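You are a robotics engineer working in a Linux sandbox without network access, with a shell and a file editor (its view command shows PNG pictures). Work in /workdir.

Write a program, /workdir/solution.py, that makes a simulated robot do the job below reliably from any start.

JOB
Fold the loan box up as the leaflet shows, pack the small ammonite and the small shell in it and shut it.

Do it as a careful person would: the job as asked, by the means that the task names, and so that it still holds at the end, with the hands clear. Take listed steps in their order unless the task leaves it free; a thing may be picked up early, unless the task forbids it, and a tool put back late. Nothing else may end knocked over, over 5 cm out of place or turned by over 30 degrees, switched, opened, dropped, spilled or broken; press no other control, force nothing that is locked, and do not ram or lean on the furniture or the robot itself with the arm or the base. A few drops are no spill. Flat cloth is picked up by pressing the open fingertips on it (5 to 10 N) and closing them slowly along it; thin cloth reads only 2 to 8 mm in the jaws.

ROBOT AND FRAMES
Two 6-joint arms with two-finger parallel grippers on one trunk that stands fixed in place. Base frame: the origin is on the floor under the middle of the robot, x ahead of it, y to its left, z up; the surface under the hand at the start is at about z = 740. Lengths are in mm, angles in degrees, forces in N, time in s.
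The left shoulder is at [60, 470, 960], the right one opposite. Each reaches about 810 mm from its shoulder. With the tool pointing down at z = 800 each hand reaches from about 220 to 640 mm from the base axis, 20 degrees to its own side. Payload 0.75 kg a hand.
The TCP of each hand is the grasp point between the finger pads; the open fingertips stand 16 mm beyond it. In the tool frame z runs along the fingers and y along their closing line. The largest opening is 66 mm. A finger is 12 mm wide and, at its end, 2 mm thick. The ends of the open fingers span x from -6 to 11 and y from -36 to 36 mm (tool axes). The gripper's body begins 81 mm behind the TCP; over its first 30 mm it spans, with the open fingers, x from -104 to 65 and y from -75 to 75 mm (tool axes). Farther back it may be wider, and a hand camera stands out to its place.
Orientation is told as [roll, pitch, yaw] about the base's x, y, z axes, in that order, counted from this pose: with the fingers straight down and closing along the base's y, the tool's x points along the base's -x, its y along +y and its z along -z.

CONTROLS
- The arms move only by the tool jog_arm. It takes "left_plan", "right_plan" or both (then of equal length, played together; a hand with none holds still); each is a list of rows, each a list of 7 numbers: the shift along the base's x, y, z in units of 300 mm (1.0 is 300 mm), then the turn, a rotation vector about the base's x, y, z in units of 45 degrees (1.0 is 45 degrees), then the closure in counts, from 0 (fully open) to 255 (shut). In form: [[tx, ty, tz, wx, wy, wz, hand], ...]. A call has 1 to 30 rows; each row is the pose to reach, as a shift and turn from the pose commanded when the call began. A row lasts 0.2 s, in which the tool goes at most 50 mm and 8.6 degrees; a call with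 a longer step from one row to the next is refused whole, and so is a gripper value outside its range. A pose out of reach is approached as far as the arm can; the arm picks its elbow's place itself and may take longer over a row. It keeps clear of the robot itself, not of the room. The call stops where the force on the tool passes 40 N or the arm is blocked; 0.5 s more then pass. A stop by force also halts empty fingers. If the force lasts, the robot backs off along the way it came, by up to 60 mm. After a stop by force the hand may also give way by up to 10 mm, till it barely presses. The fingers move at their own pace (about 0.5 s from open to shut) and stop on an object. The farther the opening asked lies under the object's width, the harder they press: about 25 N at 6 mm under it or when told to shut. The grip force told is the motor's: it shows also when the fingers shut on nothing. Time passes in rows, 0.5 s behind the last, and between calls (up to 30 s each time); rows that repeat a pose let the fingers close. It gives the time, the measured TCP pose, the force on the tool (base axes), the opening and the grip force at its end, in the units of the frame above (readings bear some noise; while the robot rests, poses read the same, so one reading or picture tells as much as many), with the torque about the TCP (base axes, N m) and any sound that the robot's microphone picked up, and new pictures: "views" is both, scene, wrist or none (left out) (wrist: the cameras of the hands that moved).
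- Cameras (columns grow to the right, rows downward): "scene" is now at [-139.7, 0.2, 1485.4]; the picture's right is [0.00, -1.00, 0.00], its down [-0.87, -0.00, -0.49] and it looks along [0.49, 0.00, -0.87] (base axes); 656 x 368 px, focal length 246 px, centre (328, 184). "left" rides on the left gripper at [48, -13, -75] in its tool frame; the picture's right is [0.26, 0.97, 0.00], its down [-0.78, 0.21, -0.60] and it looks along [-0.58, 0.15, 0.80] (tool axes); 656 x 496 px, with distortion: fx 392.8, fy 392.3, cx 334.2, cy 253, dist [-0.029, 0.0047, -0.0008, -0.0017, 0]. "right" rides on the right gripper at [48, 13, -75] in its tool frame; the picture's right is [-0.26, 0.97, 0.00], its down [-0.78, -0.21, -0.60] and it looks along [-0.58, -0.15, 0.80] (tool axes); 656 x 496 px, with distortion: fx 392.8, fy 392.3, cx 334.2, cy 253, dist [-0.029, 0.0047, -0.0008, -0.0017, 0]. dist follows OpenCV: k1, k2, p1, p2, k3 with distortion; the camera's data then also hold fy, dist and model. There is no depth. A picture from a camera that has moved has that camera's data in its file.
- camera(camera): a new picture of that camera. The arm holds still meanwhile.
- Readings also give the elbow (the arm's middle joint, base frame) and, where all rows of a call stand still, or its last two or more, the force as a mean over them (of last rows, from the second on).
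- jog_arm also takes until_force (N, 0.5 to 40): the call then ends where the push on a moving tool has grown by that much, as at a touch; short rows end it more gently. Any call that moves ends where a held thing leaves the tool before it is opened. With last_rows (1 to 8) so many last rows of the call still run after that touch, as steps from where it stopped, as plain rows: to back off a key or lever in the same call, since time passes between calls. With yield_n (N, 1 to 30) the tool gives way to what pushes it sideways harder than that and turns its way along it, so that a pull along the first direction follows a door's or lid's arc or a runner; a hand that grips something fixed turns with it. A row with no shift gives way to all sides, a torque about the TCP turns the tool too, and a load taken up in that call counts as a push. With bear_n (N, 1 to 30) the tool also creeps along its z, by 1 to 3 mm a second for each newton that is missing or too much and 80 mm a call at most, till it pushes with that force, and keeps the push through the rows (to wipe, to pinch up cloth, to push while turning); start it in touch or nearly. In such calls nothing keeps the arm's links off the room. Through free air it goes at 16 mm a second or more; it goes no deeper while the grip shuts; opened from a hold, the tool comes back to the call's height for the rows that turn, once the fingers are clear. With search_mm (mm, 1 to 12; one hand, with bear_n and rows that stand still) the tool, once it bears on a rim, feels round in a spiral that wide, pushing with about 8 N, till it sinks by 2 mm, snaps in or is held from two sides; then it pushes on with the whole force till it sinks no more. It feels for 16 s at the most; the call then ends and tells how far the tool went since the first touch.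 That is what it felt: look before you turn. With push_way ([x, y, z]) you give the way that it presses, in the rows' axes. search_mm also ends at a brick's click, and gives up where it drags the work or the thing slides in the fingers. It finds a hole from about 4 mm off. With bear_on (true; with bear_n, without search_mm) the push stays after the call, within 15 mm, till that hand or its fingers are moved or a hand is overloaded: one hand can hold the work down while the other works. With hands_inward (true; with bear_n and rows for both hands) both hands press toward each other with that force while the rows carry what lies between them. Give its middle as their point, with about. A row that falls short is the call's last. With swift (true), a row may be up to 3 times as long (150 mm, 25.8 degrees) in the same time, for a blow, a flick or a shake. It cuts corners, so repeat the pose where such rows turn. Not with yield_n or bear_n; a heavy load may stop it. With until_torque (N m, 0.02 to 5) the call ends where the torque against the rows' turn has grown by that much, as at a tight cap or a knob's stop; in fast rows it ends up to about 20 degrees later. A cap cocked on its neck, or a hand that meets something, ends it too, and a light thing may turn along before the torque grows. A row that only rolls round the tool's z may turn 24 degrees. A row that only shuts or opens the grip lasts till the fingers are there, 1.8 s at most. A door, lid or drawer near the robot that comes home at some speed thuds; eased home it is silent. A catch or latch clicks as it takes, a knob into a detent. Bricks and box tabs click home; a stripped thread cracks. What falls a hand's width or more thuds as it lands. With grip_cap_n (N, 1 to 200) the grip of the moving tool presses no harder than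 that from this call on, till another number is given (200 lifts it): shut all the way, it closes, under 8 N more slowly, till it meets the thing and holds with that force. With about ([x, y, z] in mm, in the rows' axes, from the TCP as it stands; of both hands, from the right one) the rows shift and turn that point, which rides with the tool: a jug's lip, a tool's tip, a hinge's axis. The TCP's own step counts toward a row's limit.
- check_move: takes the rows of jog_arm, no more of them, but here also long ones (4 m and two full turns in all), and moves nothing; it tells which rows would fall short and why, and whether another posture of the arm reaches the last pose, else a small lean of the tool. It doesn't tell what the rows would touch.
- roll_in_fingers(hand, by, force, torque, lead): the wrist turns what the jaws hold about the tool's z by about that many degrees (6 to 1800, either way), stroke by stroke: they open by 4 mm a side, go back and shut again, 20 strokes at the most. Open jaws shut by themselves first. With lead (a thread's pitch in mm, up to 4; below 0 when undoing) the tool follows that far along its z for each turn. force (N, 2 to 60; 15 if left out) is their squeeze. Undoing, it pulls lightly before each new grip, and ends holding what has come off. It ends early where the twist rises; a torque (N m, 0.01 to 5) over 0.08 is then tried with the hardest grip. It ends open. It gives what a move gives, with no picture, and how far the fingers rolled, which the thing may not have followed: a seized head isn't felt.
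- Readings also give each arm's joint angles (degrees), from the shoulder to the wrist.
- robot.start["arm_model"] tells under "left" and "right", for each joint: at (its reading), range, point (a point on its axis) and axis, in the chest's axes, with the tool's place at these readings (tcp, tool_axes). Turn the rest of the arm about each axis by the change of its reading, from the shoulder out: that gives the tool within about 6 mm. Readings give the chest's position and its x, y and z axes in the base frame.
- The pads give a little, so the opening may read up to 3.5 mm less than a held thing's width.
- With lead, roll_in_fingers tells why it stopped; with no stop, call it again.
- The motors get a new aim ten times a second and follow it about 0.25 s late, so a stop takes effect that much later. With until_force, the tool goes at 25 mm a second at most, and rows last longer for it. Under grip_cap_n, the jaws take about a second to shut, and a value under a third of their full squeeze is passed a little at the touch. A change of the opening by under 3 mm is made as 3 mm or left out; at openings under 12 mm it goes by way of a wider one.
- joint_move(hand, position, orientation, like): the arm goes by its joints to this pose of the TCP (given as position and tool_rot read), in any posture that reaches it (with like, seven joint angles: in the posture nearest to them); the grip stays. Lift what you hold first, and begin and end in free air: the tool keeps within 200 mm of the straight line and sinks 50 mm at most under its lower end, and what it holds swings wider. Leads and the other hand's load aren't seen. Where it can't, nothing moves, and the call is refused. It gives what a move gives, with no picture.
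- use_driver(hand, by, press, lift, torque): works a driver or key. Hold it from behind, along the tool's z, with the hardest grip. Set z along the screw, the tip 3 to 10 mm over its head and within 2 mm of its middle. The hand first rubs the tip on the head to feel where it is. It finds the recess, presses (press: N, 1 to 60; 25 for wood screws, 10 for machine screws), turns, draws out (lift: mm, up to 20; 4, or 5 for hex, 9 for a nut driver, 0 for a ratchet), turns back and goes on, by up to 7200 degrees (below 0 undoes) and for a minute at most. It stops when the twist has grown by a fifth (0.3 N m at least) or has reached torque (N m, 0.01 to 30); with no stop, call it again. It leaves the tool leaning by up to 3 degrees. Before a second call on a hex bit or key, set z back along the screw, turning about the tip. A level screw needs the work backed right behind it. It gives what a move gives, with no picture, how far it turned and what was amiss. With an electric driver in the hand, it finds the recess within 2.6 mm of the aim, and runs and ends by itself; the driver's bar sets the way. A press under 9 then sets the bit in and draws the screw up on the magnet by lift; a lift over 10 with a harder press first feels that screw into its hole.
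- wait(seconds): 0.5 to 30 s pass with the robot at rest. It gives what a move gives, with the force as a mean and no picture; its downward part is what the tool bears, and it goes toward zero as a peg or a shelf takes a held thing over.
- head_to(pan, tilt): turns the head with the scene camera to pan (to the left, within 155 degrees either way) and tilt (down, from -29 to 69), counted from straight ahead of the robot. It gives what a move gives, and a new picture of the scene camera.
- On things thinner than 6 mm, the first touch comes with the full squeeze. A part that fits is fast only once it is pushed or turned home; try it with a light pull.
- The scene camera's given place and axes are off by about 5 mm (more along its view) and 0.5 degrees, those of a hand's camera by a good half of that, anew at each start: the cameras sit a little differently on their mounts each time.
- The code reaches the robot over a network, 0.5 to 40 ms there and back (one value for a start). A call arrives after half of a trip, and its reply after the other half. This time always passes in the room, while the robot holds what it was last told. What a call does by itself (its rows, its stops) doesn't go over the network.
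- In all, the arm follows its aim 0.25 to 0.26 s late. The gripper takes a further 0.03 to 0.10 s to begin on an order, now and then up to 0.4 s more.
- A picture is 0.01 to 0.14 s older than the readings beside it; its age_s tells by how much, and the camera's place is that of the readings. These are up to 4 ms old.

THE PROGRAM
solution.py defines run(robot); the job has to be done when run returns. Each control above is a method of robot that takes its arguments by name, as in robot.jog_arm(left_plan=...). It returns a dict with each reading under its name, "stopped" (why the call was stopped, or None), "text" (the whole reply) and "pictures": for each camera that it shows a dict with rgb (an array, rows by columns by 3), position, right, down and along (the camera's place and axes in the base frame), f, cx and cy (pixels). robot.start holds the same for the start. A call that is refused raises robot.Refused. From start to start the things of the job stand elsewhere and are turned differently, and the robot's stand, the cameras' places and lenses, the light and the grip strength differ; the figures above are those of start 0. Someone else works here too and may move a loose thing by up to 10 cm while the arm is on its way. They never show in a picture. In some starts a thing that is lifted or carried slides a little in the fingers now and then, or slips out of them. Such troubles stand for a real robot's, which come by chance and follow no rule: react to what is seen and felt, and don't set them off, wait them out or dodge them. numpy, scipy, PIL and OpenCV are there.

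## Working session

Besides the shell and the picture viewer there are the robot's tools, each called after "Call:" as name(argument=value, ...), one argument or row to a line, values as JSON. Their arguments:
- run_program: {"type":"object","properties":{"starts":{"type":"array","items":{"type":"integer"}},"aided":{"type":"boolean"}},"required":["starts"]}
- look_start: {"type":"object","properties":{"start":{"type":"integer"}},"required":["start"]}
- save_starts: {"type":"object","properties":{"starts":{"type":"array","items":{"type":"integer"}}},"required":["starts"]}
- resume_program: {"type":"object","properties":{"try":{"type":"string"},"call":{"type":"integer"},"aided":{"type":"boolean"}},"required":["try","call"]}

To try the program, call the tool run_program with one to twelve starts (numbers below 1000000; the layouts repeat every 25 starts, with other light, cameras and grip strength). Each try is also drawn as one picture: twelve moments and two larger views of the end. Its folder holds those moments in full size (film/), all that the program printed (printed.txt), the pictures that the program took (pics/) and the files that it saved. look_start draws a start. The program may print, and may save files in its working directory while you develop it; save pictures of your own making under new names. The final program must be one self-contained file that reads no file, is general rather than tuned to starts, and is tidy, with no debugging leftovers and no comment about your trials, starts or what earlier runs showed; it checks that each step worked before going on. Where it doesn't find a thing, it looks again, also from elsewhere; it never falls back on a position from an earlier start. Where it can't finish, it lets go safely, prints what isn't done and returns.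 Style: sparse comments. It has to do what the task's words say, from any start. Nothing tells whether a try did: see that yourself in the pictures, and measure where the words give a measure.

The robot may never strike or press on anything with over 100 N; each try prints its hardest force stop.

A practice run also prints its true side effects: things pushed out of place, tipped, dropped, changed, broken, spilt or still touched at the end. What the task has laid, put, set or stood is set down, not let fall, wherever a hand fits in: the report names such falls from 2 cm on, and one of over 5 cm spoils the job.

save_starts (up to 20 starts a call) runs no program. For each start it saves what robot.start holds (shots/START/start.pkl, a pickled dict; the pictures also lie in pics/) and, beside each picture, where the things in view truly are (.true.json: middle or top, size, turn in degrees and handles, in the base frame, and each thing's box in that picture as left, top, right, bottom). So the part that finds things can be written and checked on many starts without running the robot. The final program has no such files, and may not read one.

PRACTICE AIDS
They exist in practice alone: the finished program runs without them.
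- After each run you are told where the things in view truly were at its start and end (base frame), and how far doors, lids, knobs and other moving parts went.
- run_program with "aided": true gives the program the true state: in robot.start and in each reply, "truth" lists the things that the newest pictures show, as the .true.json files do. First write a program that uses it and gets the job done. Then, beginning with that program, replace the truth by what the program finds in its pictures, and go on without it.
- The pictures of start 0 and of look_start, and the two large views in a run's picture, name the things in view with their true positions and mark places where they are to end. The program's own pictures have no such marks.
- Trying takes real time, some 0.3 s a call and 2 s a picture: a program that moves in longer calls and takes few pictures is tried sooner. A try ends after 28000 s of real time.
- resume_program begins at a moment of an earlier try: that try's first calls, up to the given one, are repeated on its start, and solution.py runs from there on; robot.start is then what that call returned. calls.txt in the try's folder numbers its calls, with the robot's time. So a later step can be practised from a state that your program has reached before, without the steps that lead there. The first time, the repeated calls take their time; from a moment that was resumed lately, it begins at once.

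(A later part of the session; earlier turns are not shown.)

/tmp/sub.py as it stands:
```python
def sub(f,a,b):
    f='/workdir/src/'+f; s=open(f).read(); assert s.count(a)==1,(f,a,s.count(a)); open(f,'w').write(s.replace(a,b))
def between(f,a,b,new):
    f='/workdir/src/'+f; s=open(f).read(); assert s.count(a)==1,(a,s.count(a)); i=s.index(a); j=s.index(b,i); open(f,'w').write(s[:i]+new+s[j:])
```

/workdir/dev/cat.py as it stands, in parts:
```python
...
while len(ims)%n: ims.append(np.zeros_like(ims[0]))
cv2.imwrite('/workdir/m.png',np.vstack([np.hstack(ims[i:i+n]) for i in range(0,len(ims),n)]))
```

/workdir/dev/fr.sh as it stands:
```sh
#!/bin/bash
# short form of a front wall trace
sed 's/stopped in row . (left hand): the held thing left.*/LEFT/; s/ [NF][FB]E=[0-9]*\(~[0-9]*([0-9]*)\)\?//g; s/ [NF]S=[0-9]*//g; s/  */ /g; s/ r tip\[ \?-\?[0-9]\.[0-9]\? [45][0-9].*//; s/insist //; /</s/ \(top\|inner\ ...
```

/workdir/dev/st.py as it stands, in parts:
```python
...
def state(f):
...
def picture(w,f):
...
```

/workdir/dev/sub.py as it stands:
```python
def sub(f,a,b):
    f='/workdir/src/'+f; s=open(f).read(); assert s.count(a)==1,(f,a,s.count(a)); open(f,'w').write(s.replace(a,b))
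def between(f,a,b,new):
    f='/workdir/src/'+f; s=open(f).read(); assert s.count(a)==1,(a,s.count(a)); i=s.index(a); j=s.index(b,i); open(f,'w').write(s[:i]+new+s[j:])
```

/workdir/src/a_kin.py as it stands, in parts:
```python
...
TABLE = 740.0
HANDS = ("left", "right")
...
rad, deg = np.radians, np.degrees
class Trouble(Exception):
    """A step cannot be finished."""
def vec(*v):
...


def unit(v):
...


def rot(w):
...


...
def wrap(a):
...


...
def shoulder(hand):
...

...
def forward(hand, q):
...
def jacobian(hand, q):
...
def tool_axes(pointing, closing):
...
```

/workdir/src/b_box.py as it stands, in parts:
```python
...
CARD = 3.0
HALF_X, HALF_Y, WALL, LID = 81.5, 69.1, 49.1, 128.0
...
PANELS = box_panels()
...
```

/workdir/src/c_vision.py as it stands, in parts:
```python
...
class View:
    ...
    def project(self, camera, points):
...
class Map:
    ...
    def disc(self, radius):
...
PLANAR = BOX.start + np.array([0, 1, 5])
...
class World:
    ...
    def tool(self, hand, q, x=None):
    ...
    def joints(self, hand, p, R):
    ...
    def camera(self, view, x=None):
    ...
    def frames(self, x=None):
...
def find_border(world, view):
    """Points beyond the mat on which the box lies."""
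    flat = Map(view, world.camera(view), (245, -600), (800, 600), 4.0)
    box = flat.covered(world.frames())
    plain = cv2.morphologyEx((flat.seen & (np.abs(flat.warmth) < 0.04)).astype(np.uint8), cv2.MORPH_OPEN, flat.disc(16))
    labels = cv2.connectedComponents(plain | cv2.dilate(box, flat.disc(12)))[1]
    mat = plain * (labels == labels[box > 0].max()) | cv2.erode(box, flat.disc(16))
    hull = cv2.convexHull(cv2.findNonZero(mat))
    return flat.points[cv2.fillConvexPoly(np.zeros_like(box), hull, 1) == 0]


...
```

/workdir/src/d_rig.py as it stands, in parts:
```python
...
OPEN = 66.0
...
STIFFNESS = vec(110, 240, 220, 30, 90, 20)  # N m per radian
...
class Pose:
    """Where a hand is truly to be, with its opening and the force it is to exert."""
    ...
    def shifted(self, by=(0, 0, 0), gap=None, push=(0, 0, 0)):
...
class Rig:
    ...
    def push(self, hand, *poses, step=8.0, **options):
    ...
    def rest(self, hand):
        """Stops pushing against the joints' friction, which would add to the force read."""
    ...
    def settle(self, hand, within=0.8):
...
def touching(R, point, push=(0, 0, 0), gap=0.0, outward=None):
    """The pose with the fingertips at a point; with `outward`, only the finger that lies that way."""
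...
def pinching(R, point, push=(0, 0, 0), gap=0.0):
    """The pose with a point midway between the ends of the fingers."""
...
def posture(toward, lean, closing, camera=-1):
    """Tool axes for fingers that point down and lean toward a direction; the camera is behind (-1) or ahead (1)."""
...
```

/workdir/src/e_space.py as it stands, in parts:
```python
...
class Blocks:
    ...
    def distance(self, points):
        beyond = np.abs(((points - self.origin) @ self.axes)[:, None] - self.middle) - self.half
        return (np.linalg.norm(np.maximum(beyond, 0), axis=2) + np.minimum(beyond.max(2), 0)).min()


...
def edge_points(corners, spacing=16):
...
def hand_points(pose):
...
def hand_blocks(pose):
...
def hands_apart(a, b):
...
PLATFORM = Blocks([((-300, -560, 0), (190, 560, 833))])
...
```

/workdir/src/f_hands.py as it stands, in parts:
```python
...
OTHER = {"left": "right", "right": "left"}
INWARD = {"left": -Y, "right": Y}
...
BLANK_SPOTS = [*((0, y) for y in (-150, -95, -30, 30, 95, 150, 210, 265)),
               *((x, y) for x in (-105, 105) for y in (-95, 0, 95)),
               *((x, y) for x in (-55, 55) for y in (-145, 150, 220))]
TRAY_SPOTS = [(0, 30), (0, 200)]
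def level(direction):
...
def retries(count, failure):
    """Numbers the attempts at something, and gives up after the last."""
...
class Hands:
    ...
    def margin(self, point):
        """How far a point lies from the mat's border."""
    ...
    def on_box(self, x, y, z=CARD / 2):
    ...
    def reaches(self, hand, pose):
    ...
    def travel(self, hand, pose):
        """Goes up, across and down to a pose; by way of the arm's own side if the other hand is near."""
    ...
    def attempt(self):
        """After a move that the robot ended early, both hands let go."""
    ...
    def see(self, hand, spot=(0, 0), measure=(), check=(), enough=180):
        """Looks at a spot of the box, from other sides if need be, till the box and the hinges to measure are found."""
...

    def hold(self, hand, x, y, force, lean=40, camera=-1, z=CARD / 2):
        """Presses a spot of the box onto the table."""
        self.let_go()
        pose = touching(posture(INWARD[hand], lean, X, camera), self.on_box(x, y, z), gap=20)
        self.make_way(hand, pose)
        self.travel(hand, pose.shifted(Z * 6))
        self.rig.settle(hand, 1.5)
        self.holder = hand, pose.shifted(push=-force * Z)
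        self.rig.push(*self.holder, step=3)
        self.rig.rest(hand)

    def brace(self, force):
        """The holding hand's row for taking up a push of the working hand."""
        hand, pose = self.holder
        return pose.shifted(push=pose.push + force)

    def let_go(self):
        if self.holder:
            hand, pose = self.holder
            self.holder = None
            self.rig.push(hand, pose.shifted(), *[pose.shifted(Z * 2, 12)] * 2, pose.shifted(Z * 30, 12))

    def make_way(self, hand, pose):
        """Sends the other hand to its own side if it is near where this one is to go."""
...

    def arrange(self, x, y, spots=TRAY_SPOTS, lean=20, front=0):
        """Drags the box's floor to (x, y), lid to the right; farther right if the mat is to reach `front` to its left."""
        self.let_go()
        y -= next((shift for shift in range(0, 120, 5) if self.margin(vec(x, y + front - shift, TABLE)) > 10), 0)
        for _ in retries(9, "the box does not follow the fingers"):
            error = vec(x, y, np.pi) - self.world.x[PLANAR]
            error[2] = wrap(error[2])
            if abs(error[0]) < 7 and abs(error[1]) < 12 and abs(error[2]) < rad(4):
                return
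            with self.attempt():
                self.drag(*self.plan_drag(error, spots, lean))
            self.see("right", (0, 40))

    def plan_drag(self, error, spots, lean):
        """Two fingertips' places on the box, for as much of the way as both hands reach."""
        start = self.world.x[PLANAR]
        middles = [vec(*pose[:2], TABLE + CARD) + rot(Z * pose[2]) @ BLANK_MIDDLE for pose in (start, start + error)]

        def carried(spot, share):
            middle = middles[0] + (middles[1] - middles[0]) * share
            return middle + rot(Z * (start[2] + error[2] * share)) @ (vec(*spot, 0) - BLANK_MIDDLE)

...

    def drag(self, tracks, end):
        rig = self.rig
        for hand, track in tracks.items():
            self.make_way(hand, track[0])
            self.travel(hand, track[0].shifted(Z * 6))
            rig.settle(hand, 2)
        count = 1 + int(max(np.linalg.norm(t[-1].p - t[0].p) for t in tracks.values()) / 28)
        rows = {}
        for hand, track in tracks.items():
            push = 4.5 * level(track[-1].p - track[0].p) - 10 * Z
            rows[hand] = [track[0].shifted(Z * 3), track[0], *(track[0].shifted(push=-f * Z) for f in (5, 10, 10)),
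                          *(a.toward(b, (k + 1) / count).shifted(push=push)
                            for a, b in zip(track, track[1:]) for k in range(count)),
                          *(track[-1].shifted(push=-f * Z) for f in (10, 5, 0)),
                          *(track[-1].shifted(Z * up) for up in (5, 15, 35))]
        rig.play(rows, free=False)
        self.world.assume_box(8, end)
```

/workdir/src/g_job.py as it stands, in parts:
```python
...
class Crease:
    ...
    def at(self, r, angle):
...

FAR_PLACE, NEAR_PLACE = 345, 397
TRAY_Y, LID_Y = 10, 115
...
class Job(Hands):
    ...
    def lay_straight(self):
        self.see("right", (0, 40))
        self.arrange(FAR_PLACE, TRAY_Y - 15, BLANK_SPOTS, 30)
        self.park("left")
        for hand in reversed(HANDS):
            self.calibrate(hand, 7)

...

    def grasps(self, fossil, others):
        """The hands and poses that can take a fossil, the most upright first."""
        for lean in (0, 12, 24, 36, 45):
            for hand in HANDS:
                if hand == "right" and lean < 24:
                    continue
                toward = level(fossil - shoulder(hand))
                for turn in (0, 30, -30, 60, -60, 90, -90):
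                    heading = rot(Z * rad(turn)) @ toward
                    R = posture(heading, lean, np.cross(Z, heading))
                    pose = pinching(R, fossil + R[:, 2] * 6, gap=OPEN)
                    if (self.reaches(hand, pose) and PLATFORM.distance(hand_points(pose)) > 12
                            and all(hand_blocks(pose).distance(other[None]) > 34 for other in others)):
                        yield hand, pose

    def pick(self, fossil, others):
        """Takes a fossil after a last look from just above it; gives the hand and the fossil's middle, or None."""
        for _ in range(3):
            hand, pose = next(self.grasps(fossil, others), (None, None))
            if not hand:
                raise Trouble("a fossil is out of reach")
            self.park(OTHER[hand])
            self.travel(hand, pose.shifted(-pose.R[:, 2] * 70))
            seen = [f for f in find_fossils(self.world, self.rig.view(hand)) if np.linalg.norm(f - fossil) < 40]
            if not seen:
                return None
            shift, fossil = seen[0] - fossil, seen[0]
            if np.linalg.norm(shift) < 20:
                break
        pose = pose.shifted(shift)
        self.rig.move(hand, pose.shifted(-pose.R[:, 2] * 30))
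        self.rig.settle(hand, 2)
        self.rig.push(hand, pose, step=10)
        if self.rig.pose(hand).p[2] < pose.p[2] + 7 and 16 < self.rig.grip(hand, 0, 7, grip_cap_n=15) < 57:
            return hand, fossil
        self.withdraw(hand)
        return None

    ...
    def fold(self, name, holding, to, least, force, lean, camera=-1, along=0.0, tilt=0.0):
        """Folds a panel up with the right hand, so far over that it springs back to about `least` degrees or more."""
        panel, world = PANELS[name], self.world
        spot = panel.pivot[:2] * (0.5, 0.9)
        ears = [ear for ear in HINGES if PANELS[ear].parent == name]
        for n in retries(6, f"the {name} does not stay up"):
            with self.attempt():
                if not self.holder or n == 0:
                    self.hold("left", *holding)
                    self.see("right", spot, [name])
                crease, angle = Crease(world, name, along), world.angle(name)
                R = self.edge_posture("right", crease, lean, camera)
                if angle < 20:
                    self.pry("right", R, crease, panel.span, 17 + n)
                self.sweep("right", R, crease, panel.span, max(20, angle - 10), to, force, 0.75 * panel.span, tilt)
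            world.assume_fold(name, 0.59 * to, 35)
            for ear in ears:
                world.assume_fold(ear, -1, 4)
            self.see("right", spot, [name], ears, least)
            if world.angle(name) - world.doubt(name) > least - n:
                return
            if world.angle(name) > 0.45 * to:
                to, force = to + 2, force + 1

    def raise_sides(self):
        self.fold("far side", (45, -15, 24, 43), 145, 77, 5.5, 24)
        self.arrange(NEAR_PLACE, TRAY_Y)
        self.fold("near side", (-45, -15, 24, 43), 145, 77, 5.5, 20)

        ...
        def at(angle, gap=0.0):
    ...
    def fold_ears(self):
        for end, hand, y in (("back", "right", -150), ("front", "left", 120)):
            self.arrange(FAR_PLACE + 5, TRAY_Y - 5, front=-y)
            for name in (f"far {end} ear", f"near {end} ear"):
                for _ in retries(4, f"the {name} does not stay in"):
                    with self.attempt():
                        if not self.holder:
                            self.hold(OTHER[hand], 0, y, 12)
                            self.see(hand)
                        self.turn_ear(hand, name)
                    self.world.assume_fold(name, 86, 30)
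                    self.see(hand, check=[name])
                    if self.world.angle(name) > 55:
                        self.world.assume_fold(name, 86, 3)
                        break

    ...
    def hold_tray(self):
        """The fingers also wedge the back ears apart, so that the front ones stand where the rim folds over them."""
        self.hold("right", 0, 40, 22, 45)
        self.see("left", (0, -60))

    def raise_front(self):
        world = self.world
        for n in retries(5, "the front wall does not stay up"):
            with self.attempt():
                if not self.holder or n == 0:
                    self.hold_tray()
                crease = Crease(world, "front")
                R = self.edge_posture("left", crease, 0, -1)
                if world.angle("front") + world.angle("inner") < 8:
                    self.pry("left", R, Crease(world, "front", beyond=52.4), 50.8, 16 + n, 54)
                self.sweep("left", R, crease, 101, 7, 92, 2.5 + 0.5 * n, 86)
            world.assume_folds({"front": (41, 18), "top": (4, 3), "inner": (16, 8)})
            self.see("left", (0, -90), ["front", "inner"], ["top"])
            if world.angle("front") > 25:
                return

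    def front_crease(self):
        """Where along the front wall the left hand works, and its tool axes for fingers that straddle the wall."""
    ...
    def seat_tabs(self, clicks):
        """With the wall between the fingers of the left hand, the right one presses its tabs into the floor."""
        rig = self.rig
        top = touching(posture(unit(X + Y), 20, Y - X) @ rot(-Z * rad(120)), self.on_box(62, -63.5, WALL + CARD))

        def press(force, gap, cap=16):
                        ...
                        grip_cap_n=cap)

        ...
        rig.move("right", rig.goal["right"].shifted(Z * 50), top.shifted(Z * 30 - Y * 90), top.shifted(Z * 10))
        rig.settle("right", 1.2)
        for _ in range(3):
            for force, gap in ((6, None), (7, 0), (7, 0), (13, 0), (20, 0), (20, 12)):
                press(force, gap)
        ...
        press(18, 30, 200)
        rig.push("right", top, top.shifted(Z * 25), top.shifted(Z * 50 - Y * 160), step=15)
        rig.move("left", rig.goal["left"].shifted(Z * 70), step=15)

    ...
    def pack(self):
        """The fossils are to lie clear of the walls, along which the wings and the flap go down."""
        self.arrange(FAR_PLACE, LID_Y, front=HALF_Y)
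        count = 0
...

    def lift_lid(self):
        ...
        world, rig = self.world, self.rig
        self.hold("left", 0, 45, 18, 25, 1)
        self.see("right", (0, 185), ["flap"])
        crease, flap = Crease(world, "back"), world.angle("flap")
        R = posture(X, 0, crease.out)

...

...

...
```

```bash
cd /workdir && for s in 23 43 44; do echo "#### $s"; dev/fr.sh 059_start$s | sed -n '/== s6/,/== s7/p' | grep -v "seat_tabs <\|travel\|bend_rim" | sed 's/ r tip\[ \?-\?[0-9]\.[0-9]\? [34][0-9].*//; s/l tip/l/; s/ r tip/ r/; s/\.[0-9]\?\([] ]\)/\1/g' | cut -c1-120 | awk '/see/{n++} n<2' | head -34; done
```

```text
#### 23
== s6 call 285 t=631
 see296 l 30 ok 229 247 1 box[3 6] 0 front=24~0(26) top=54~4(56) inner=14~4(8)
 299 roll_rim front=87 top=54 
 300 front=90 top=52 l[-46 -51 61 ] F[ 1 -4 2] g52.3
 301 top=58 inner=12 l[-47 -49 54] F[ 2 -3 2] g49.1
 302 top=64 inner=24 l[-47 -49 48] F[ 2 -4 6] g43.3
 303 top=58 inner=41 l[-47 -50 45] F[ 3 -4 9] g41.2
 304 top=50 inner=62 l[-47 -51 40] F[ 5 -6 14] g37.6
 305 <89 74 70 tab 34.7,9 G2.9> l[-47 -57 21] F[-0 -0 5] g29.4
 [306] LEFT
 306 <88 86 74 tab 23.6,2 G2.5> l[-47 -61 14] F[-0 -1 -0] g22.5
 307 <88 89 72 tab 22.2,1 G2.8> l[-47 -60 9] F[ 0 -2 4] g22.7
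 308 <88 75 93 tab 15.5,1 G19.3> l[-47 -63 10 ] F[-2 3 2] g16.0
 309 <89 73 97 tab 14.0,1 G10.7> l[-47 -63 10 ] F[-3 4 2] g14.9
 310 let_go <89 73 99 tab 13.0,1 G10.9>
 316 <89 73 106 tab 6.2,0 G13.5> l[-46 -67 9] F[-1 2 -0] g8 r[ 59 -57 43] F[-0 -0 1] g0.0
 317 <89 73 106 tab 6.2,0 G13.5> l[-46 -67 9] F[-0 0 -0] g8 r[ 59 -56 40] F[-0 -0 1 ] g0.0
 318 <89 73 106 tab 6.2,0 G13.8> l[-46 -67 9] F[-1 1 -0] g8 r[ 59 -56 40] F[-0 0 1] g0.0
 319 <89 73 106 tab 6.2,0 G13.3> l[-46 -67 9] F[ 0 1 -0] g8 r[ 61 -52 31] F[-2 -1 4] g0.0
 320 <89 73 106 tab 6.2,0 G13.6> l[-46 -67 9] F[-0 1 0] g8 r[ 59 -50 29] F[-3 -1 9] g0.0
 321 box=(339,-4,-179) <89 75 103 tab 7.4,0 G0.0> l[-47 -66 9] F[-2 2 -0] g11 r[ 63 -45 20] F[-1 -1 2] g0.0
 322 <89 75 103 tab 7.5,0 G0.0> l[-47 -66 9] F[-2 1 -1] g11 r[ 63 -47 21] F[ 0 -0 -1] g0.0
 323 <89 76 103 tab 6.2,0 G18.5> l[-47 -66 9] F[-2 2 0] g8 r[ 63 -47 21] F[ 0 -1 -1] g0.0
 324 <89 76 103 tab 6.2,0 G18.2> l[-47 -66 9] F[-2 2 0] g8 r[ 63 -47 21] F[-1 -0 -2] g0.0
 325 <89 76 103 tab 6.2,0 G17.5> l[-47 -66 9] F[-2 2 -0] g8 r[ 63 -47 21] F[-0 -1 0] g0.0
 326 <89 76 103 tab 6.2,0 G19.0> l[-47 -66 9] F[-2 2 -0] g8 r[ 63 -47 21] F[-3 -2 6] g0.0
 327 <89 77 101 tab 7.5,0 G0.0> l[-46 -66 9] F[-2 2 -0] g12 r[ 64 -47 20] F[-1 -2 3] g0.0
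 328 box=(337,-3,-179) <89 77 101 tab 7.5,0 G0.1> l[-46 -66 9] F[-2 3 -0] g12 r[ 64 -48 21] F[-0 1 -1] g0.0
 329 box=(337,-5,-179) <89 77 102 tab 6.2,0 G19.1> l[-46 -66 9] F[-1 1 1] g8 r[ 64 -48 22] F[ 0 1 -1] g0.0
 330 <89 77 102 tab 6.2,0 G18.6> l[-46 -66 9] F[-1 2 -0] g8 r[ 64 -48 22] F[-0 1 -1] g0.0
 331 <89 77 102 tab 6.2,0 G18.7> l[-46 -66 9] F[-1 3 0] g8 r[ 64 -49 22] F[-0 -1 0] g0.0
 332 <89 77 102 tab 6.2,0 G18.5> l[-45 -65 9] F[-0 2 0] g8 r[ 65 -46 20] F[-0 0 3] g0.0
 333 <89 78 101 tab 7.4,0 G0.0> l[-46 -66 9] F[ 0 1 -0] g11 r[ 66 -45 20] F[-1 -0 3] g0.0
 334 <89 78 100 tab 7.5,0 G0.1> l[-46 -66 9] F[-0 1 -2] g15 r[ 65 -46 20] F[-0 -1 0] g0.0
#### 43
== s6 call 274 t=612
 see287 l 30 ok 242 240 1 box[-3 1] -0 front=26~0(27) top=53~4(57) inner=13~4(6)
 290 roll_rim front=88 top=54 
 291 top=52 l[-47 -52 59 ] F[ 2 -3 1] g52.6
 292 front=90 top=60 inner=10 l[-47 -49 53] F[ 1 -3 1] g49.6
 293 inner=29 l[-47 -49 47] F[ 2 -3 6] g43.6
 294 top=55 inner=45 l[-47 -49 45] F[ 2 -5 11] g40.9
 295 top=47 inner=64 l[-47 -51 40] F[ 4 -7 15] g37.2
 296 inner=88 l[-48 -55 28] F[-0 -0 10] g31.2
 297 <90 49 99 tab 31.4,10 G10.2> l[-48 -58 24] F[ 2 -3 17 ] g24.8
 298 <89 55 107 tab 20.4,5 G17.9> l[-49 -62 20] F[ 0 -1 9] g17.6
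 299 <90 66 113 tab 6.3,1 G12.3> l[-49 -66 17] F[ 0 -2 2] g8.7
 300 let_go <90 67 112 tab 6.2,1 G12.2>
 306 <90 68 111 tab 6.3,1 G15.7> l[-49 -66 17] F[ 0 -0 -0] g8 r[ 58 -56 44] F[-1 -0 1] g0.0
 307 <90 68 111 tab 6.2,1 G16.4> l[-49 -66 17] F[ 1 -0 0] g8 r[ 59 -54 40] F[ 0 -0 -0] g0.0
 308 <90 68 111 tab 6.2,1 G15.9> l[-49 -66 17] F[ 0 -0 -0] g8 r[ 59 -54 40] F[ 0 -0 1] g0.0
 309 <90 68 111 tab 6.2,1 G15.7> l[-49 -66 17] F[ 0 -0 -0] g8 r[ 61 -49 31] F[0 0 2] g0.0
 310 <90 68 111 tab 6.3,1 G15.9> l[-49 -66 17] F[ 1 -0 0] g8 r[ 57 -43 25] F[-2 -0 5] g0.0
 311 box=(353,2,178) <89 73 105 tab 7.5,0 G0.0> l[-49 -64 17] F[-0 1 -0] g11 r[ 58 -41 21] F[-1 -0 2] g0.0
 312 <89 74 104 tab 7.5,0 G0.0> l[-49 -64 17] F[-0 1 -0] g11 r[ 57 -43 22] F[-0 -0 -0] g0.0
 313 <89 74 105 tab 6.2,0 G22.4> l[-49 -64 17] F[-1 0 1] g8 r[ 57 -44 23 ] F[-1 -0 -1] g0.0
 314 <89 74 105 tab 6.2,0 G22.6> l[-49 -64 17] F[-0 0 1] g8 r[ 57 -44 23 ] F[-0 -1 -1] g0.0
 315 <89 74 105 tab 6.2,0 G22.6> l[-49 -64 17] F[-0 1 1] g8 r[ 57 -43 22] F[-0 0 0] g0.0
 316 <89 74 105 tab 6.2,0 G22.7> l[-49 -64 17] F[-0 2 2] g8 r[ 57 -42 21] F[-1 -0 5 ] g0.0
 317 tilt=2 <89 74 103 tab 7.5,0 G0.1> l[-48 -64 17] F[ 0 -1 1] g12 r[ 58 -41 20 ] F[-0 -0 2] g0.0
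 318 box=(349,2,179) tilt=0 <89 75 103 tab 7.4,0 G0.1> l[-48 -64 17] F[ 1 -0 0] g12 r[ 56 -46 23] F[-0 -1 -0] g0.0
 319 <89 75 104 tab 6.2,0 G16.3> l[-48 -64 17] F[ 0 -0 -0 ] g8 r[ 56 -48 23] F[-2 -3 -1 ] g0.0
 320 <89 75 104 tab 6.2,0 G16.9> l[-48 -64 17] F[0 0 0] g8 r[ 56 -48 23] F[-0 -2 -1] g0.0
 321 <89 75 104 tab 6.2,0 G16.4> l[-48 -65 17] F[-0 0 0] g8 r[ 57 -44 22] F[-1 -1 0] g0.0
 322 <89 75 104 tab 6.2,0 G16.6> l[-48 -65 17] F[-0 0 -0] g8 r[ 59 -42 19] F[-2 -0 4] g0.0
 323 <89 76 102 tab 7.5,0 G0.0> l[-48 -65 17] F[-0 0 0] g11 r[ 59 -42 18] F[-0 -1 2] g0.0
 324 <89 76 102 tab 7.4,0 G0.1> l[-48 -65 17] F[ 0 -0 -0 ] g15 r[ 59 -41 17] F[-0 0 1 ] g0.0
 325 <89 76 102 tab 7.4,0 G0.0> l[-48 -65 17] F[ 0 -0 0] g29 r[ 59 -41 17] F[-0 0 1] g0.0
#### 44
== s6 call 257 t=586
 see267 l 30 ok 172 197 0 box[-3 6] 0 front=24~1(26) top=55~5(52) inner=14~5(15)
 270 roll_rim front=87 top=49 
 271 front=89 top=47 l[-47 -51 60 ] F[ 2 -4 1] g52.4
 272 top=45 inner=28 l[-47 -49 54] F[ 0 -4 2] g49.4
 273 front=91 top=41 inner=47 l[-47 -48 48] F[ 2 -2 6] g44.3
 274 top=36 inner=61 l[-47 -48 46] F[ 2 -3 10] g41.3
 275 top=33 inner=71 l[-47 -50 43] F[ 6 -7 18] g38.9
 [276] LEFT
 276 front=88 top=52 inner=87 l[-50 -56 25] F[-0 1 2] g32.1
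 277 front=90 top=57 l[-50 -57 22] F[-1 -2 3] g28.4
 [278] LEFT
 278 <88 64 92 tab 26.0,6 G2.3> l[-48 -60 14] F[ 0 -1 -0] g25.1
 279 <88 67 95 tab 21.5,4 G1.4> l[-47 -60 9] F[-0 1 3 ] g22.4
 [280] LEFT
 280 <89 69 106 tab 9.7,1 G7.0> l[-47 -65 8] F[-0 -1 2] g11.6
 281 <89 69 106 tab 9.8,1 G0.0> l[-48 -64 8] F[ 1 -2 0] g14.6
 282 <90 69 110 tab 6.2,1 G21.9> l[-48 -66 8] F[-1 2 0] g8.4
 283 let_go <90 69 110 tab 6.2,1 G21.7>
 289 box=(363,1,178) <90 70 110 tab 6.2,1 G21.4> l[-47 -68 9] F[ 1 -0 -0] g8 r[ 59 -56 44] F[-0 -1 0] g0.0
 290 <90 70 110 tab 6.2,1 G21.7> l[-47 -68 9] F[ 1 0 -0] g8 r[ 60 -54 41] F[-0 0 1 ] g0.0
 291 <90 70 110 tab 6.2,1 G21.8> l[-47 -68 9] F[0 0 0] g8 r[ 60 -54 41] F[0 0 0] g0.0
 292 <90 70 110 tab 6.2,1 G21.2> l[-47 -68 9] F[ 0 -0 -1] g8 r[ 61 -51 32] F[-1 -0 3 ] g0.0
 293 <90 70 110 tab 6.2,1 G21.0> l[-47 -68 9] F[ 0 -0 0] g8 r[ 60 -49 29] F[-2 -1 8] g0.0
 294 box=(361,0,179) tilt=4 <89 69 109 tab 7.6,1 G0.0> l[-47 -67 9] F[-0 2 -0] g13 r[ 60 -45 24] F[-2 -1 7] g0.0
 295 box=(358,1,179) tilt=0 <89 70 107 tab 8.6,1 G1.7> l[-48 -68 9] F[-0 -0 -1] g11 r[ 60 -48 24] F[-0 1 -1] g0.0
 296 <90 70 110 tab 6.3,1 G21.9> l[-48 -68 9] F[-0 2 0] g8 r[ 60 -47 24] F[-1 -1 0] g0.0
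 297 <90 70 110 tab 6.3,1 G21.1> l[-48 -67 9] F[-1 2 -0] g8 r[ 60 -47 24] F[-1 -1 -1] g0.0
 298 <90 70 110 tab 6.2,1 G21.3> l[-48 -67 9] F[-1 3 0] g8 r[ 60 -47 24] F[-1 -0 2] g0.0
 299 <90 70 110 tab 6.2,1 G21.3> l[-48 -67 9] F[-0 3 0] g8 r[ 60 -47 24] F[-2 -1 7] g0.0
 300 <89 70 106 tab 8.9,1 G1.6> l[-47 -67 9] F[-0 3 -0] g11 r[ 61 -46 23] F[-1 -0 5] g0.0
 301 <89 70 106 tab 8.9,1 G1.8> l[-48 -66 9] F[-1 3 -1] g11 r[ 60 -47 24 ] F[-1 -0 -2 ] g0.0
 302 box=(356,1,179) <89 72 107 tab 6.2,0 G20.4> l[-48 -68 9] F[-0 1 0] g8 r[ 61 -47 24] F[-1 -1 -0] g0.0
 303 <89 72 107 tab 6.2,0 G21.1> l[-48 -68 9] F[-1 1 0] g8 r[ 61 -47 24] F[-0 -1 -0] g0.0
```

```bash
cd /workdir && cat > /tmp/a.py <<'EOF'
exec(open('/workdir/dev/st.py').read())
Js=[state(f'059_start{s}/s6') for s in (20,21,22,23,24,39,40,41,42,43,44)]
res=[]
for xb in (50,56,62):
 for h in (0,20,45,70,90):
  for lean in (10,15,20,25):
   for xd in (230,250,270,290,310):
    plat=[];ap=[];q3=[];q6=[]
    for J in Js:
        w=J.world; t=rot(Z*rad(h))@X; z=t*np.sin(rad(lean))-Z*np.cos(rad(lean)); x=rot(Z*rad(xd))@X
        R=tool_axes(z,np.cross(z,x)); top=pinching(R,J.on_box(xb,-63.5,WALL+CARD))
        crease,Rl=J.front_crease(); left=pinching(Rl,crease.at(12,90)-crease.out*3.4,gap=30)
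        q=w.joints('right',top.p,top.R); qc=q+jacobian('right',q)[:3].T@(-20*Z)/1000/STIFFNESS
        cmd=Pose(*forward('right',qc),0)
        plat.append(PLATFORM.distance(hand_points(cmd))); ap.append(min(hands_apart(top,left),hands_apart(Pose(*w.tool('right',qc),0),left))); q3.append(deg(max(q[2],qc[2]))); q6.append(deg(min(q[2],qc[2])))
    res.append((min(min(plat),min(ap),25),xb,h,lean,xd,min(plat),min(ap),min(q6),deg(np.arcsin(R[2,0]))))
res.sort(reverse=True)
for r in res[:14]+[r for r in res if r[1:5]==(62,0,20,270)]: print(np.round(r[1:]))
EOF
python3 /tmp/a.py
```

```text
[ 50.  45.  20. 230.   6.   6.  69. -20.]
[ 62.  70.  15. 230.  11.   4.  65. -14.]
[ 56.  45.  15. 230.   5.   4.  63. -15.]
[ 62.  70.  20. 230.   7.   4.  73. -19.]
[ 62.  70.  25. 230.   4.   7.  79. -23.]
[ 56.  70.  25. 250.   2.   4.  78. -25.]
[ 50.  45.  25. 230.   1.  10.  75. -25.]
[ 50.  70.  25. 250.   8.   1.  77. -25.]
[ 56.  70.  25. 230.   8.   1.  78. -23.]
[ 50.  45.  15. 230.  11.   1.  62. -15.]
[ 56.  45.  20. 230.   0.  12.  70. -20.]
[ 62.  45.  15. 230.  -0.   7.  64. -15.]
[ 56.  70.  15. 230.  15.  -1.  65. -14.]
[ 62.  70.  20. 250.  -1.   0.  73. -20.]
[ 62.   0.  20. 270. -15.   7.  51.  -0.]
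```

```bash
cd /workdir && sed -n '/== s8/,/== s9/p' runs/059_start20/log.txt | sed 's/<[^>]*>//; s/  */ /g' | grep -v "travel $\|drag $\|park $" | cut -c1-150 | head -32;  echo; sed -n '/== s8/,/== s9/p' runs/059_start44/log.txt | sed 's/<[^>]*>//; s/  */ /g' | grep -v "travel $\|drag $\|park $" | cut -c1-150 | head -36
```

```text
== s8 call 397 t=890
 398 let_go 
 401 drag box=(348,111,178) 
 see403 r 30 ok 172 179 1 box[1. 2.9] 1.2 FBE=90~3(86)
 406 scene_views 
 see408 l 30 ok 312 312 0 box[1. 2.] 1.1 FBE=90~2(86)
 see411 l 30 ok 113 116 0 box[1.3 2.4] 1.1 FBE=90~3(86)
 412 travel l tip[ -49.3 -156.7 73.5] e[ 0.3 0. -0.6] F[-0.1 0.3 0.8] g65.5
 414 pick l tip[ -50.8 -161. 33.7] e[ 0.7 -0.3 -0.3] F[-0.8 1. 1.2] g65.5
 415 pick l tip[ -51.1 -160.9 3.9] e[ 0.3 -0.3 -0.1] F[0.1 0.1 1.3] g65.5
 416 pick l tip[ -51.2 -161.2 1.9] e[ 0.3 -0.6 -2.1] F[-2.7 1.2 4.6] g46.7
 417 stow ammonite=(387,116,791) l tip[-36.6 -6.4 41.4] e[-0.6 -0.5 0.9] F[ 1.9 -2.8 0.2] g46.7
 418 set_down ammonite=(386,116,764) l tip[-35.5 -6.4 14.4] e[ 0.4 -0.3 -0.6] F[-0.2 0.5 -0.1] g46.7
 419 set_down ammonite=(386,115,755) l tip[-36.2 -6.2 5.3] e[-0.2 -0.1 -0.7] F[-0.9 0.2 0.1] g46.7
 420 set_down l tip[-36.2 -6.2 5.3] e[-0.2 -0.1 -0.7] F[-1.3 0.3 0.9] g58.7
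 421 set_down l tip[-36.3 -6.2 76.6] e[-0.3 -0.2 0.6] F[ 0.6 -0.4 -1.7] g58.7
 423 scene_views 
 see425 l 30 ok 312 312 0 box[1.2 2.3] 1.2 FBE=90~2(86)
 see428 l 30 ok 115 116 0 box[1.2 2.4] 1.1 FBE=90~3(86)
 429 travel l tip[ 50.9 -158.9 72.8] e[ 0.8 -0.8 -1.2] F[-0.3 0.4 1.3] g64.6
 431 pick shell=(300,224,751) l tip[ 50.6 -160.8 35. ] e[0.5 0.3 1. ] F[-0.7 1.3 0.7] g64.6
 432 pick l tip[ 52.1 -162.5 5.7] e[ 1.9 -1.3 1.7] F[0.6 0.2 5.1] g64.4
 433 pick l tip[ 53.1 -163.2 3.1] e[ 2.8 -2. -0.9] F[1.4 0.1 0.5] g0.0
 434 withdraw l tip[ 49.3 -161.6 54.6] e[-0.7 -0.4 0.6] F[ 0.1 0.8 -1.3] g14.0
 see436 l 30 ok 308 307 0 box[1.3 2.4] 1.2 FBE=90~2(86)
 see439 l 30 ok 110 111 0 box[1.5 2.6] 1.1 FBE=90~3(86)
 441 scene_views 
 see443 l 30 ok 304 302 0 box[1.2 2.2] 1.1 FBE=90~2(86)
 see446 l 30 ok 109 112 0 box[1.5 2.5] 1.2 FBE=90~3(86)
 447 travel l tip[ 53.6 -109.4 74.2] e[ 0.1 -0.7 0.2] F[-1.1 1. 1.5] g65.8
 449 pick l tip[ 54. -111.7 34. ] e[ 0.9 -0.8 -0. ] F[-0.1 0.8 0.1] g65.8
 450 pick box=(351,102,-179) ammonite=(388,110,754) l tip[ 52.3 -112.6 3.7] e[-0.8 -1.8 -0.3] F[ 0.3 -0.4 2.8] g65.8

== s8 call 432 t=948
 433 let_go 
 436 scene_views 
 see438 l 30 ok 294 294 1 box[-3.4 7.5] 0.5 top=90~3(81) inner=90~3(98) FBE=88~2(85)
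 see441 l 30 ok 95 120 0 box[-4.4 8.4] 0.5 top=90~3(81) inner=90~3(98)
 442 travel l tip[ 33.6 -162.5 72.3] e[-1.2 -0.3 -1.7] F[0. 1. 0.2] g65.6
 444 pick l tip[ 34.4 -163.1 32.2] e[ 1. 0.6 -1.8] F[-0.4 -0.6 1.6] g65.6
 445 pick l tip[ 33.5 -163.5 34.4] e[0.2 0.1 0.4] F[-0.4 1. -0.7] g65.6
 446 pick l tip[ 33.4 -164.2 2.9] e[-0. -0.5 -1.1] F[ 0.5 -0.6 1.4] g65.6
 447 pick l tip[ 35.6 -166.1 1.8] e[ 2. -2.4 -2.2] F[ 0.8 -0.4 1.8] g42.4
 448 stow shell=(318,111,790) l tip[36.7 -6.5 40.3] e[ 0.7 -0.4 -0.2] F[ 0.8 -2.5 -0.1] g42.4
 449 set_down shell=(319,111,765) l tip[35.5 -6.2 15.1] e[-0.4 -0.2 0.1] F[-0.8 0.3 0. ] g42.4
 450 set_down shell=(319,111,756) l tip[35.7 -6.2 6.3] e[-0.2 -0.2 0.3] F[ 0.2 0.6 -0.2] g42.4
 451 set_down shell=(319,111,754) l tip[36.6 -6.8 5.4] e[ 0.6 -0.8 -0.6] F[ 1.3 -0.9 0.3] g54.5
 452 set_down l tip[35.1 -5.8 76.4] e[-0.9 0.2 0.4] F[-0.5 -0.2 -2. ] g54.5
 454 scene_views 
 see456 l 30 ok 309 307 0 box[-3.6 7.8] 0.5 top=90~3(81) inner=90~3(98) FBE=88~2(85)
 see459 l 30 ok 97 123 1 box[-4. 9.3] 0.6 top=90~3(81) inner=90~3(98) FBE=88~3(85)
 460 travel l tip[ -68.5 -153.3 73.8] e[-0.3 0.5 -0.2] F[-0.6 1.2 0.7] g65.6
 462 pick ammonite=(367,229,751) l tip[ -69.4 -154.7 33.5] e[ 0.3 0.4 -0.4] F[ 0.4 -0.1 1.3] g65.6
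 463 pick l tip[ -69. -156.1 3. ] e[ 0.6 -1. -1. ] F[0.5 0.3 1. ] g65.6
 464 pick l tip[ -68.8 -156.4 2.2] e[ 0.8 -1.3 -1.8] F[0.4 0.6 0.4] g0.0
 465 withdraw l tip[ -70.6 -156.4 55.3] e[-1. -1.2 1.3] F[-0.2 1.1 -1.2] g14.0
 see467 l 30 ok 279 278 1 box[-3.3 7.9] 0.5 top=90~3(81) inner=90~3(98) FBE=89~2(85)
 see470 l 30 ok 87 114 0 box[-4. 8.9] 0.6 top=90~3(81) inner=90~3(98) FBE=89~3(85)
 472 scene_views 
 see474 l 30 ok 275 274 0 box[-3.5 7.8] 0.5 top=90~3(81) inner=90~3(98) FBE=89~2(85)
 see477 l 30 ok 94 117 0 box[-4.1 8.7] 0.5 top=90~3(81) inner=90~3(98) FBE=89~2(85)
 478 travel l tip[ -17.3 -120.1 73.4] e[-0.7 1.6 -0.6] F[1.3 0.1 1.5] g65.9
 480 pick l tip[ -16.7 -122.6 34.2] e[1.3 0.2 0.2] F[-0.6 0.9 0.7] g65.9
 481 pick l tip[ -18.9 -124. 4.3] e[-0.9 -1.1 0.3] F[ 1. -0.1 2.7] g65.9
 482 pick ammonite=(368,231,751) l tip[ -19.5 -125. 3.7] e[-1.5 -2.1 -0.3] F[ 1. -0.3 5. ] g47.5
 483 stow ammonite=(387,113,790) l tip[-35.7 -7.1 42. ] e[ 0.3 -1.1 1.5] F[ 1.5 -3. 0.7] g47.5
 484 set_down ammonite=(387,112,763) l tip[-35.7 -6.2 15.4] e[ 0.3 -0.2 0.4] F[ 0.1 -0.1 -0. ] g47.5
 485 set_down ammonite=(387,111,754) l tip[-36. -5.8 6.4] e[-0. 0.1 0.4] F[ 1. -0.1 2.8] g47.5
 486 set_down l tip[-35.9 -5.8 4.9] e[ 0.1 0.1 -1.1] F[ 0.3 -0.2 2.2] g59.4
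```

```bash
cd /workdir && cp -r src old/src_059 && cat > /tmp/ed.py <<'EOF'
exec(open('/workdir/dev/sub.py').read())
between('f_hands.py','    def hold(self','    def brace(','''    def hold(self, hand, x, y, force, lean=40, camera=-1, z=CARD / 2):
        """Presses a spot of the box onto the table; tells whether the hand had to move for that."""
        pose = touching(posture(INWARD[hand], lean, X, camera), self.on_box(x, y, z), gap=20)
        if self.holder and np.linalg.norm(self.rig.pose(hand).p - pose.p) < 15:
            return False
        self.let_go()
        self.make_way(hand, pose)
        self.travel(hand, pose.shifted(Z * 6))
        self.rig.settle(hand, 1.5)
        self.holder = hand, pose.shifted(push=-force * Z)
        self.rig.push(*self.holder, step=3)
        self.rig.rest(hand)
        return True

    def secure(self, hand, holding, *looking):
        """Holds the box down, and sees with the other hand that it lies under the fingers as meant."""
        for _ in retries(4, "the box does not stay under the fingers"):
            if not self.hold(hand, *holding):
                return
            self.see(OTHER[hand], *looking)

''')
between('f_hands.py','    def arrange(self','    def plan_drag(','''    def arrange(self, x, y, supported=(0, 0), spots=TRAY_SPOTS, lean=20):
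        """Drags the box to (x, y), lid to the right; farther right if its `supported` point would be off the mat."""
        self.let_go()
        point = vec(x, y, TABLE) - (*supported, 0)
        y -= next((shift for shift in range(0, 120, 5) if self.margin(point - shift * Y) > 10), 0)
        for n in retries(9, "the box does not follow the fingers"):
            error = vec(x, y, np.pi) - self.world.x[PLANAR]
            error[2] = wrap(error[2])
            if (np.abs(error) < vec(7, 12, rad(4)) * max(1, n / 4)).all():
                return
            with self.attempt():
                self.drag(*self.plan_drag(error, spots, lean), 5.5 + 0.5 * n)
            self.see("right", (0, 40))

''')
sub('f_hands.py','def drag(self, tracks, end):','def drag(self, tracks, end, pull):')
sub('f_hands.py','push = 4.5 * level(','push = pull * level(')
sub('g_job.py','FAR_PLACE, NEAR_PLACE = 345, 397','FAR_PLACE, MID_PLACE, NEAR_PLACE = 345, 375, 397')
sub('g_job.py','self.arrange(FAR_PLACE, TRAY_Y - 15, BLANK_SPOTS, 30)','self.arrange(FAR_PLACE, TRAY_Y - 15, spots=BLANK_SPOTS, lean=30)')
sub('g_job.py','''                if not self.holder or n == 0:
                    self.hold("left", *holding)
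                    self.see("right", spot, [name])
''','''                self.secure("left", holding, spot, [name])
''')
sub('g_job.py','self.arrange(NEAR_PLACE, TRAY_Y)','self.arrange(NEAR_PLACE, TRAY_Y, (140, -45))')
sub('g_job.py','self.arrange(FAR_PLACE + 5, TRAY_Y - 5, front=-y)','self.arrange(MID_PLACE, TRAY_Y - 5, (0, y))')
sub('g_job.py','''                        if not self.holder:
                            self.hold(OTHER[hand], 0, y, 12)
                            self.see(hand)
''','''                        self.secure(OTHER[hand], (0, y, 12))
''')
sub('g_job.py','''        self.hold("right", 0, 40, 22, 45)
        self.see("left", (0, -60))
''','''        self.secure("right", (0, 40, 22, 45), (0, -60))
''')
sub('g_job.py','''                if not self.holder or n == 0:
                    self.hold_tray()
''','''                self.hold_tray()
''')
sub('g_job.py','''        if not self.holder:
            self.hold_tray()
''','''        self.hold_tray()
''')
sub('g_job.py','self.arrange(FAR_PLACE, LID_Y, front=HALF_Y)','self.arrange(FAR_PLACE, LID_Y, (0, -HALF_Y))')
sub('g_job.py','''        self.hold("left", 0, 45, 18, 25, 1)
        self.see("right", (0, 185), ["flap"])
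''','''        self.secure("left", (0, 45, 18, 25, 1), (0, 185), ["flap"])
''')
sub('g_job.py','''touching(posture(unit(X + Y), 20, Y - X) @ rot(-Z * rad(120)), self.on_box(62, -63.5, WALL + CARD))''','''pinching(posture(X, 20, Y) @ rot(-Z * np.pi / 2), self.on_box(62, -64.5, WALL + CARD))''')
sub('g_job.py','''        rig.settle("right", 1.2)
''','''        rig.settle("right", 1.2)
        rig.push("right", top, top.shifted(push=-2 * Z), step=5)
''')
sub('g_job.py','''rig.push("right", top, top.shifted(Z * 25), top.shifted(Z * 50 - Y * 160), step=15)''','''rig.push("right", top.shifted(push=-8 * Z), top, top.shifted(Z * 30), top.shifted(Z * 50 - Y * 160), step=15)''')
between('g_job.py','    def grasps(self','    def pick(self','''    def grasps(self, fossil):
        """The hands and poses that reach a fossil, the most upright first."""
        for lean in (0, 12, 24, 36, 45):
            for hand in HANDS if lean > 20 else ["left"]:
                toward = level(fossil - shoulder(hand))
                for turn in sorted(range(-90, 91, 15), key=abs):
                    heading = rot(Z * rad(turn)) @ toward
                    R = posture(heading, lean, np.cross(Z, heading))
                    pose = pinching(R, fossil + R[:, 2] * 6, gap=OPEN)
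                    if self.reaches(hand, pose) and PLATFORM.distance(hand_points(pose)) > 12:
                        yield hand, pose

    def best_grasp(self, fossil, others):
        """The first grasp that keeps clear of the other fossils and the box's walls, else the one that nearly does."""
        walls = np.vstack([edge_points([PANELS[name].bounds], 8) @ R.T + t for name, (R, t) in self.world.frames().items()])
        walls = walls[walls[:, 2] > TABLE + 10]

        def clearance(grasp):
            hand = hand_blocks(grasp[1])
            return min(8, hand.distance(walls), hand.distance(np.reshape(others, (-1, 3))) - 26)

        grasp = max(self.grasps(fossil), key=clearance, default=None)
        if not grasp:
            raise Trouble("a fossil is out of reach")
        return grasp

''')
sub('g_job.py','''            hand, pose = next(self.grasps(fossil, others), (None, None))
            if not hand:
                raise Trouble("a fossil is out of reach")
''','''            hand, pose = self.best_grasp(fossil, others)
''')
sub('e_space.py','np.minimum(beyond.max(2), 0)).min()','np.minimum(beyond.max(2), 0)).min(initial=np.inf)')
EOF
python3 /tmp/ed.py; cat > /tmp/a.py <<'EOF'
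exec(open('/workdir/dev/st.py').read())
J=state('059_start3/s2')
for x in (250,260,280,300,345,400,450,500,560): print(x,min(J.border[np.abs(J.border[:,0]-x)<3][:,1][J.border[np.abs(J.border[:,0]-x)<3][:,1]>-200],default=None),end='; ')
import glob
for d in sorted(glob.glob('/workdir/runs/05[79]_start*')):
    try: J=state(d.split('/')[-1]+'/s2')
    except Exception: continue
    p=vec(397-140,10+45,TABLE); print(d[-7:],next((s for s in range(0,120,5) if J.margin(p-s*Y)>10),0),end=' ')
EOF
python3 /tmp/a.py;  dev/mk.sh 'TAIL=1' && timeout 500 python3 dev/fake.py 3 9 2>&1 | tail -30
```

```text
250 24.0; 260 36.0; 280 60.0; 300 80.0; 345 120.0; 400 164.0; 450 200.0; 500 240.0; 560 284.0; start14 0 start15 0 start16 0 start17 0 start18 0 start19 0 _start9 0 start20 0 start21 0 start22 0 start23 0 start24 0 _start3 40 start39 0 start40 0 start41 0 start42 0 start43 0 start44 0 3   !328 ['pack', 'stow', 'move'] right apart 238 platform 45 card 33 q2+7.0 q3+0.6
== s10 call 394 t=975
    box [345.  55. 742.] [array([309.,  61., 753.]), array([381.,  62., 754.])]
9 == s10 call 413 t=997
    box [345. 115. 742.] [array([378., 124., 754.]), array([312., 124., 753.])]
```

```bash
cd /workdir && cat > /tmp/a.py <<'EOF'
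exec(open('/workdir/dev/st.py').read())
J=state('059_start3/s2'); w=J.world; tiles=[]
for f in ('046_scene','199_right'):
    v=picture(w,'059_start3/pics/'+f)
    x,y=np.meshgrid(np.arange(800,100,-1.5),np.arange(500,-400,-1.5),indexing='ij')
    at=v.project(w.camera(v),np.stack([x,y,x*0+740],-1)).astype(np.float32)
    im=cv2.remap(cv2.imread(f'/workdir/runs/059_start3/pics/{f}.png'),at[...,0],at[...,1],cv2.INTER_LINEAR)
    for p in J.border[::3]:
        i,j=int((800-p[0])/1.5),int((500-p[1])/1.5)
        if 0<=i<im.shape[0] and 0<=j<im.shape[1]: im[i,j]=(0,0,255)
    for gx in range(200,800,100): cv2.putText(im,str(gx),(0,int((800-gx)/1.5)),0,.4,(0,255,0)); im[int((800-gx)/1.5),::6]=(0,255,0)
    for gy in range(-300,500,100): cv2.putText(im,str(gy),(int((500-gy)/1.5),12),0,.4,(0,255,0)); im[::6,int((500-gy)/1.5)]=(0,255,0)
    tiles.append(im)
cv2.imwrite('/workdir/m.png',np.hstack(tiles))
EOF
python3 /tmp/a.py
```

```text
(no output)
```

View /workdir/m.png

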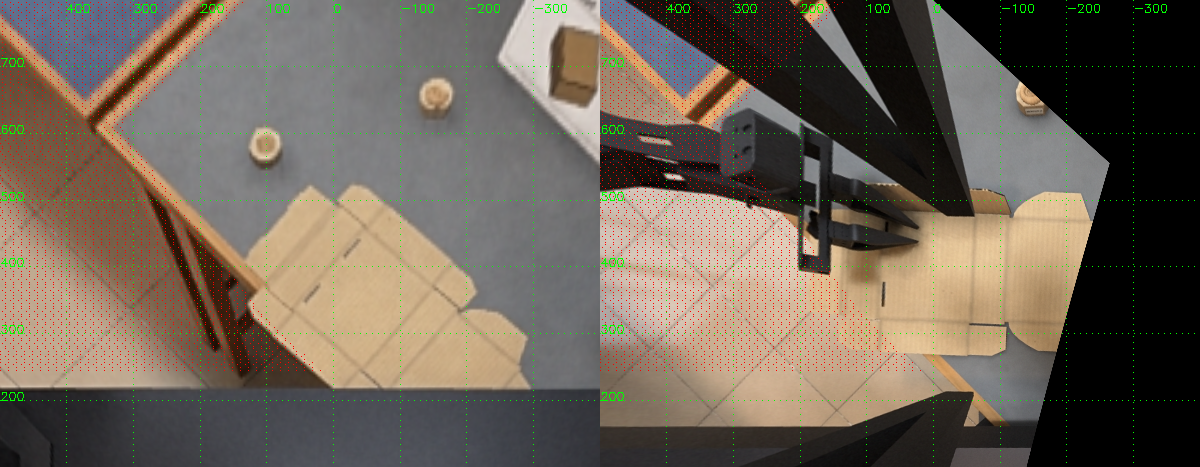

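```bash
cd /workdir && cat > /tmp/ed.py <<'EOF'
exec(open('/workdir/dev/sub.py').read())
sub('c_vision.py','| cv2.erode(box, flat.disc(16))','| cv2.erode(box, flat.disc(56))')
sub('g_job.py','(140, -45)','(140, -10)')
sub('f_hands.py','range(0, 120, 5)','range(0, 150, 5)')
EOF
python3 /tmp/ed.py; cat > /tmp/a.py <<'EOF'
exec(open('/workdir/dev/st.py').read())
import glob
for d in sorted(glob.glob('/workdir/runs/05[1279]_start*')):
    n=d.split('/')[-1]
    try: J=state(n+'/s1')
    except Exception: continue
    f=sorted(glob.glob(d+'/pics/*scene.png'))[2].split('/')[-1][:-4]
    J.border=find_border(J.world,picture(J.world,n+'/pics/'+f))
    sh=[next((s for s in range(0,150,5) if J.margin(vec(*p,TABLE)-s*Y)>10),-1) for p in ((257,20),(375,155),(397,115),(345,115),(345,184))]
    if any(sh): print(n,sh,[(x,J.border[(np.abs(J.border[:,0]-x)<3)&(J.border[:,1]>-200)][:,1].min()) for x in (250,300,345,400,450)])
J=state('059_start3/s3'); f=vec(645,-152,751.5); hand,pose=J.best_grasp(f,[]); print(hand,pose.R.round(2),deg(J.world.joints(hand,pose.p,pose.R)))
EOF
python3 /tmp/a.py;  dev/mk.sh 'TAIL=1' && timeout 500 python3 dev/fake.py 3 2>&1 | tail -30
```

```text
3 == s10 call 401 t=1009
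    box [345.  10. 742.] [array([309.,  16., 753.]), array([381.,  17., 754.])]Traceback (most recent call last):
  File "/tmp/a.py", line 7, in <module>
    f=sorted(glob.glob(d+'/pics/*scene.png'))[2].split('/')[-1][:-4]
      ~~~~~~~~~~~~~~~~~~~~~~~~~~~~~~~~~~~~~~~^^^
IndexError: list index out of range
```

```bash
cd /workdir && sed -i "s#    f=sorted(glob.glob(d+'/pics/\*scene.png'))\[2\].split('/')\[-1\]\[:-4\]#    f=sorted(glob.glob(d+'/pics/*scene.png'))\n    if len(f)<3: continue\n    f=f[2].split('/')[-1][:-4]#" /tmp/a.py && python3 /tmp/a.py; ls runs/051_start0 runs/057_start14; df -h /workdir | tail -1
```

```text
057_start3 [40, 65, 5, 55, 125] [(250, np.float64(-12.0)), (300, np.float64(36.0)), (345, np.float64(76.0)), (400, np.float64(128.0)), (450, np.float64(176.0))]
059_start3 [45, 70, 10, 55, 125] [(250, np.float64(-16.0)), (300, np.float64(32.0)), (345, np.float64(76.0)), (400, np.float64(128.0)), (450, np.float64(172.0))]
059_start44 [-1, 0, 0, 0, 0] [(250, np.float64(-196.0)), (300, np.float64(372.0)), (345, np.float64(372.0)), (400, np.float64(372.0)), (450, np.float64(372.0))]
right [[-0.71 -0.48  0.52]
 [-0.39  0.88  0.28]
 [-0.59 -0.   -0.81]] [27.74 59.02 58.6   0.21 27.89  1.07]
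runs/051_start0:
calls.txt
film.png
log.txt
printed.txt
s1.pkl
s10.pkl
s2.pkl
s3.pkl
s4.pkl
s5.pkl
s6.pkl
s7.pkl
s8.pkl
s9.pkl
solution.py
view129_130.pkl
view129_30.pkl
view129_50.pkl
view129_60.pkl
view85_30.pkl
view91_30.pkl

runs/057_start14:
calls.txt
end.pkl
film
film.png
log.txt
pics
printed.txt
s1.pkl
s2.pkl
s3.pkl
s4.pkl
s5.pkl
s6.pkl
solution.py
view3_0.pkl
/dev/vda        252G  2.8G   79G   4% /
```

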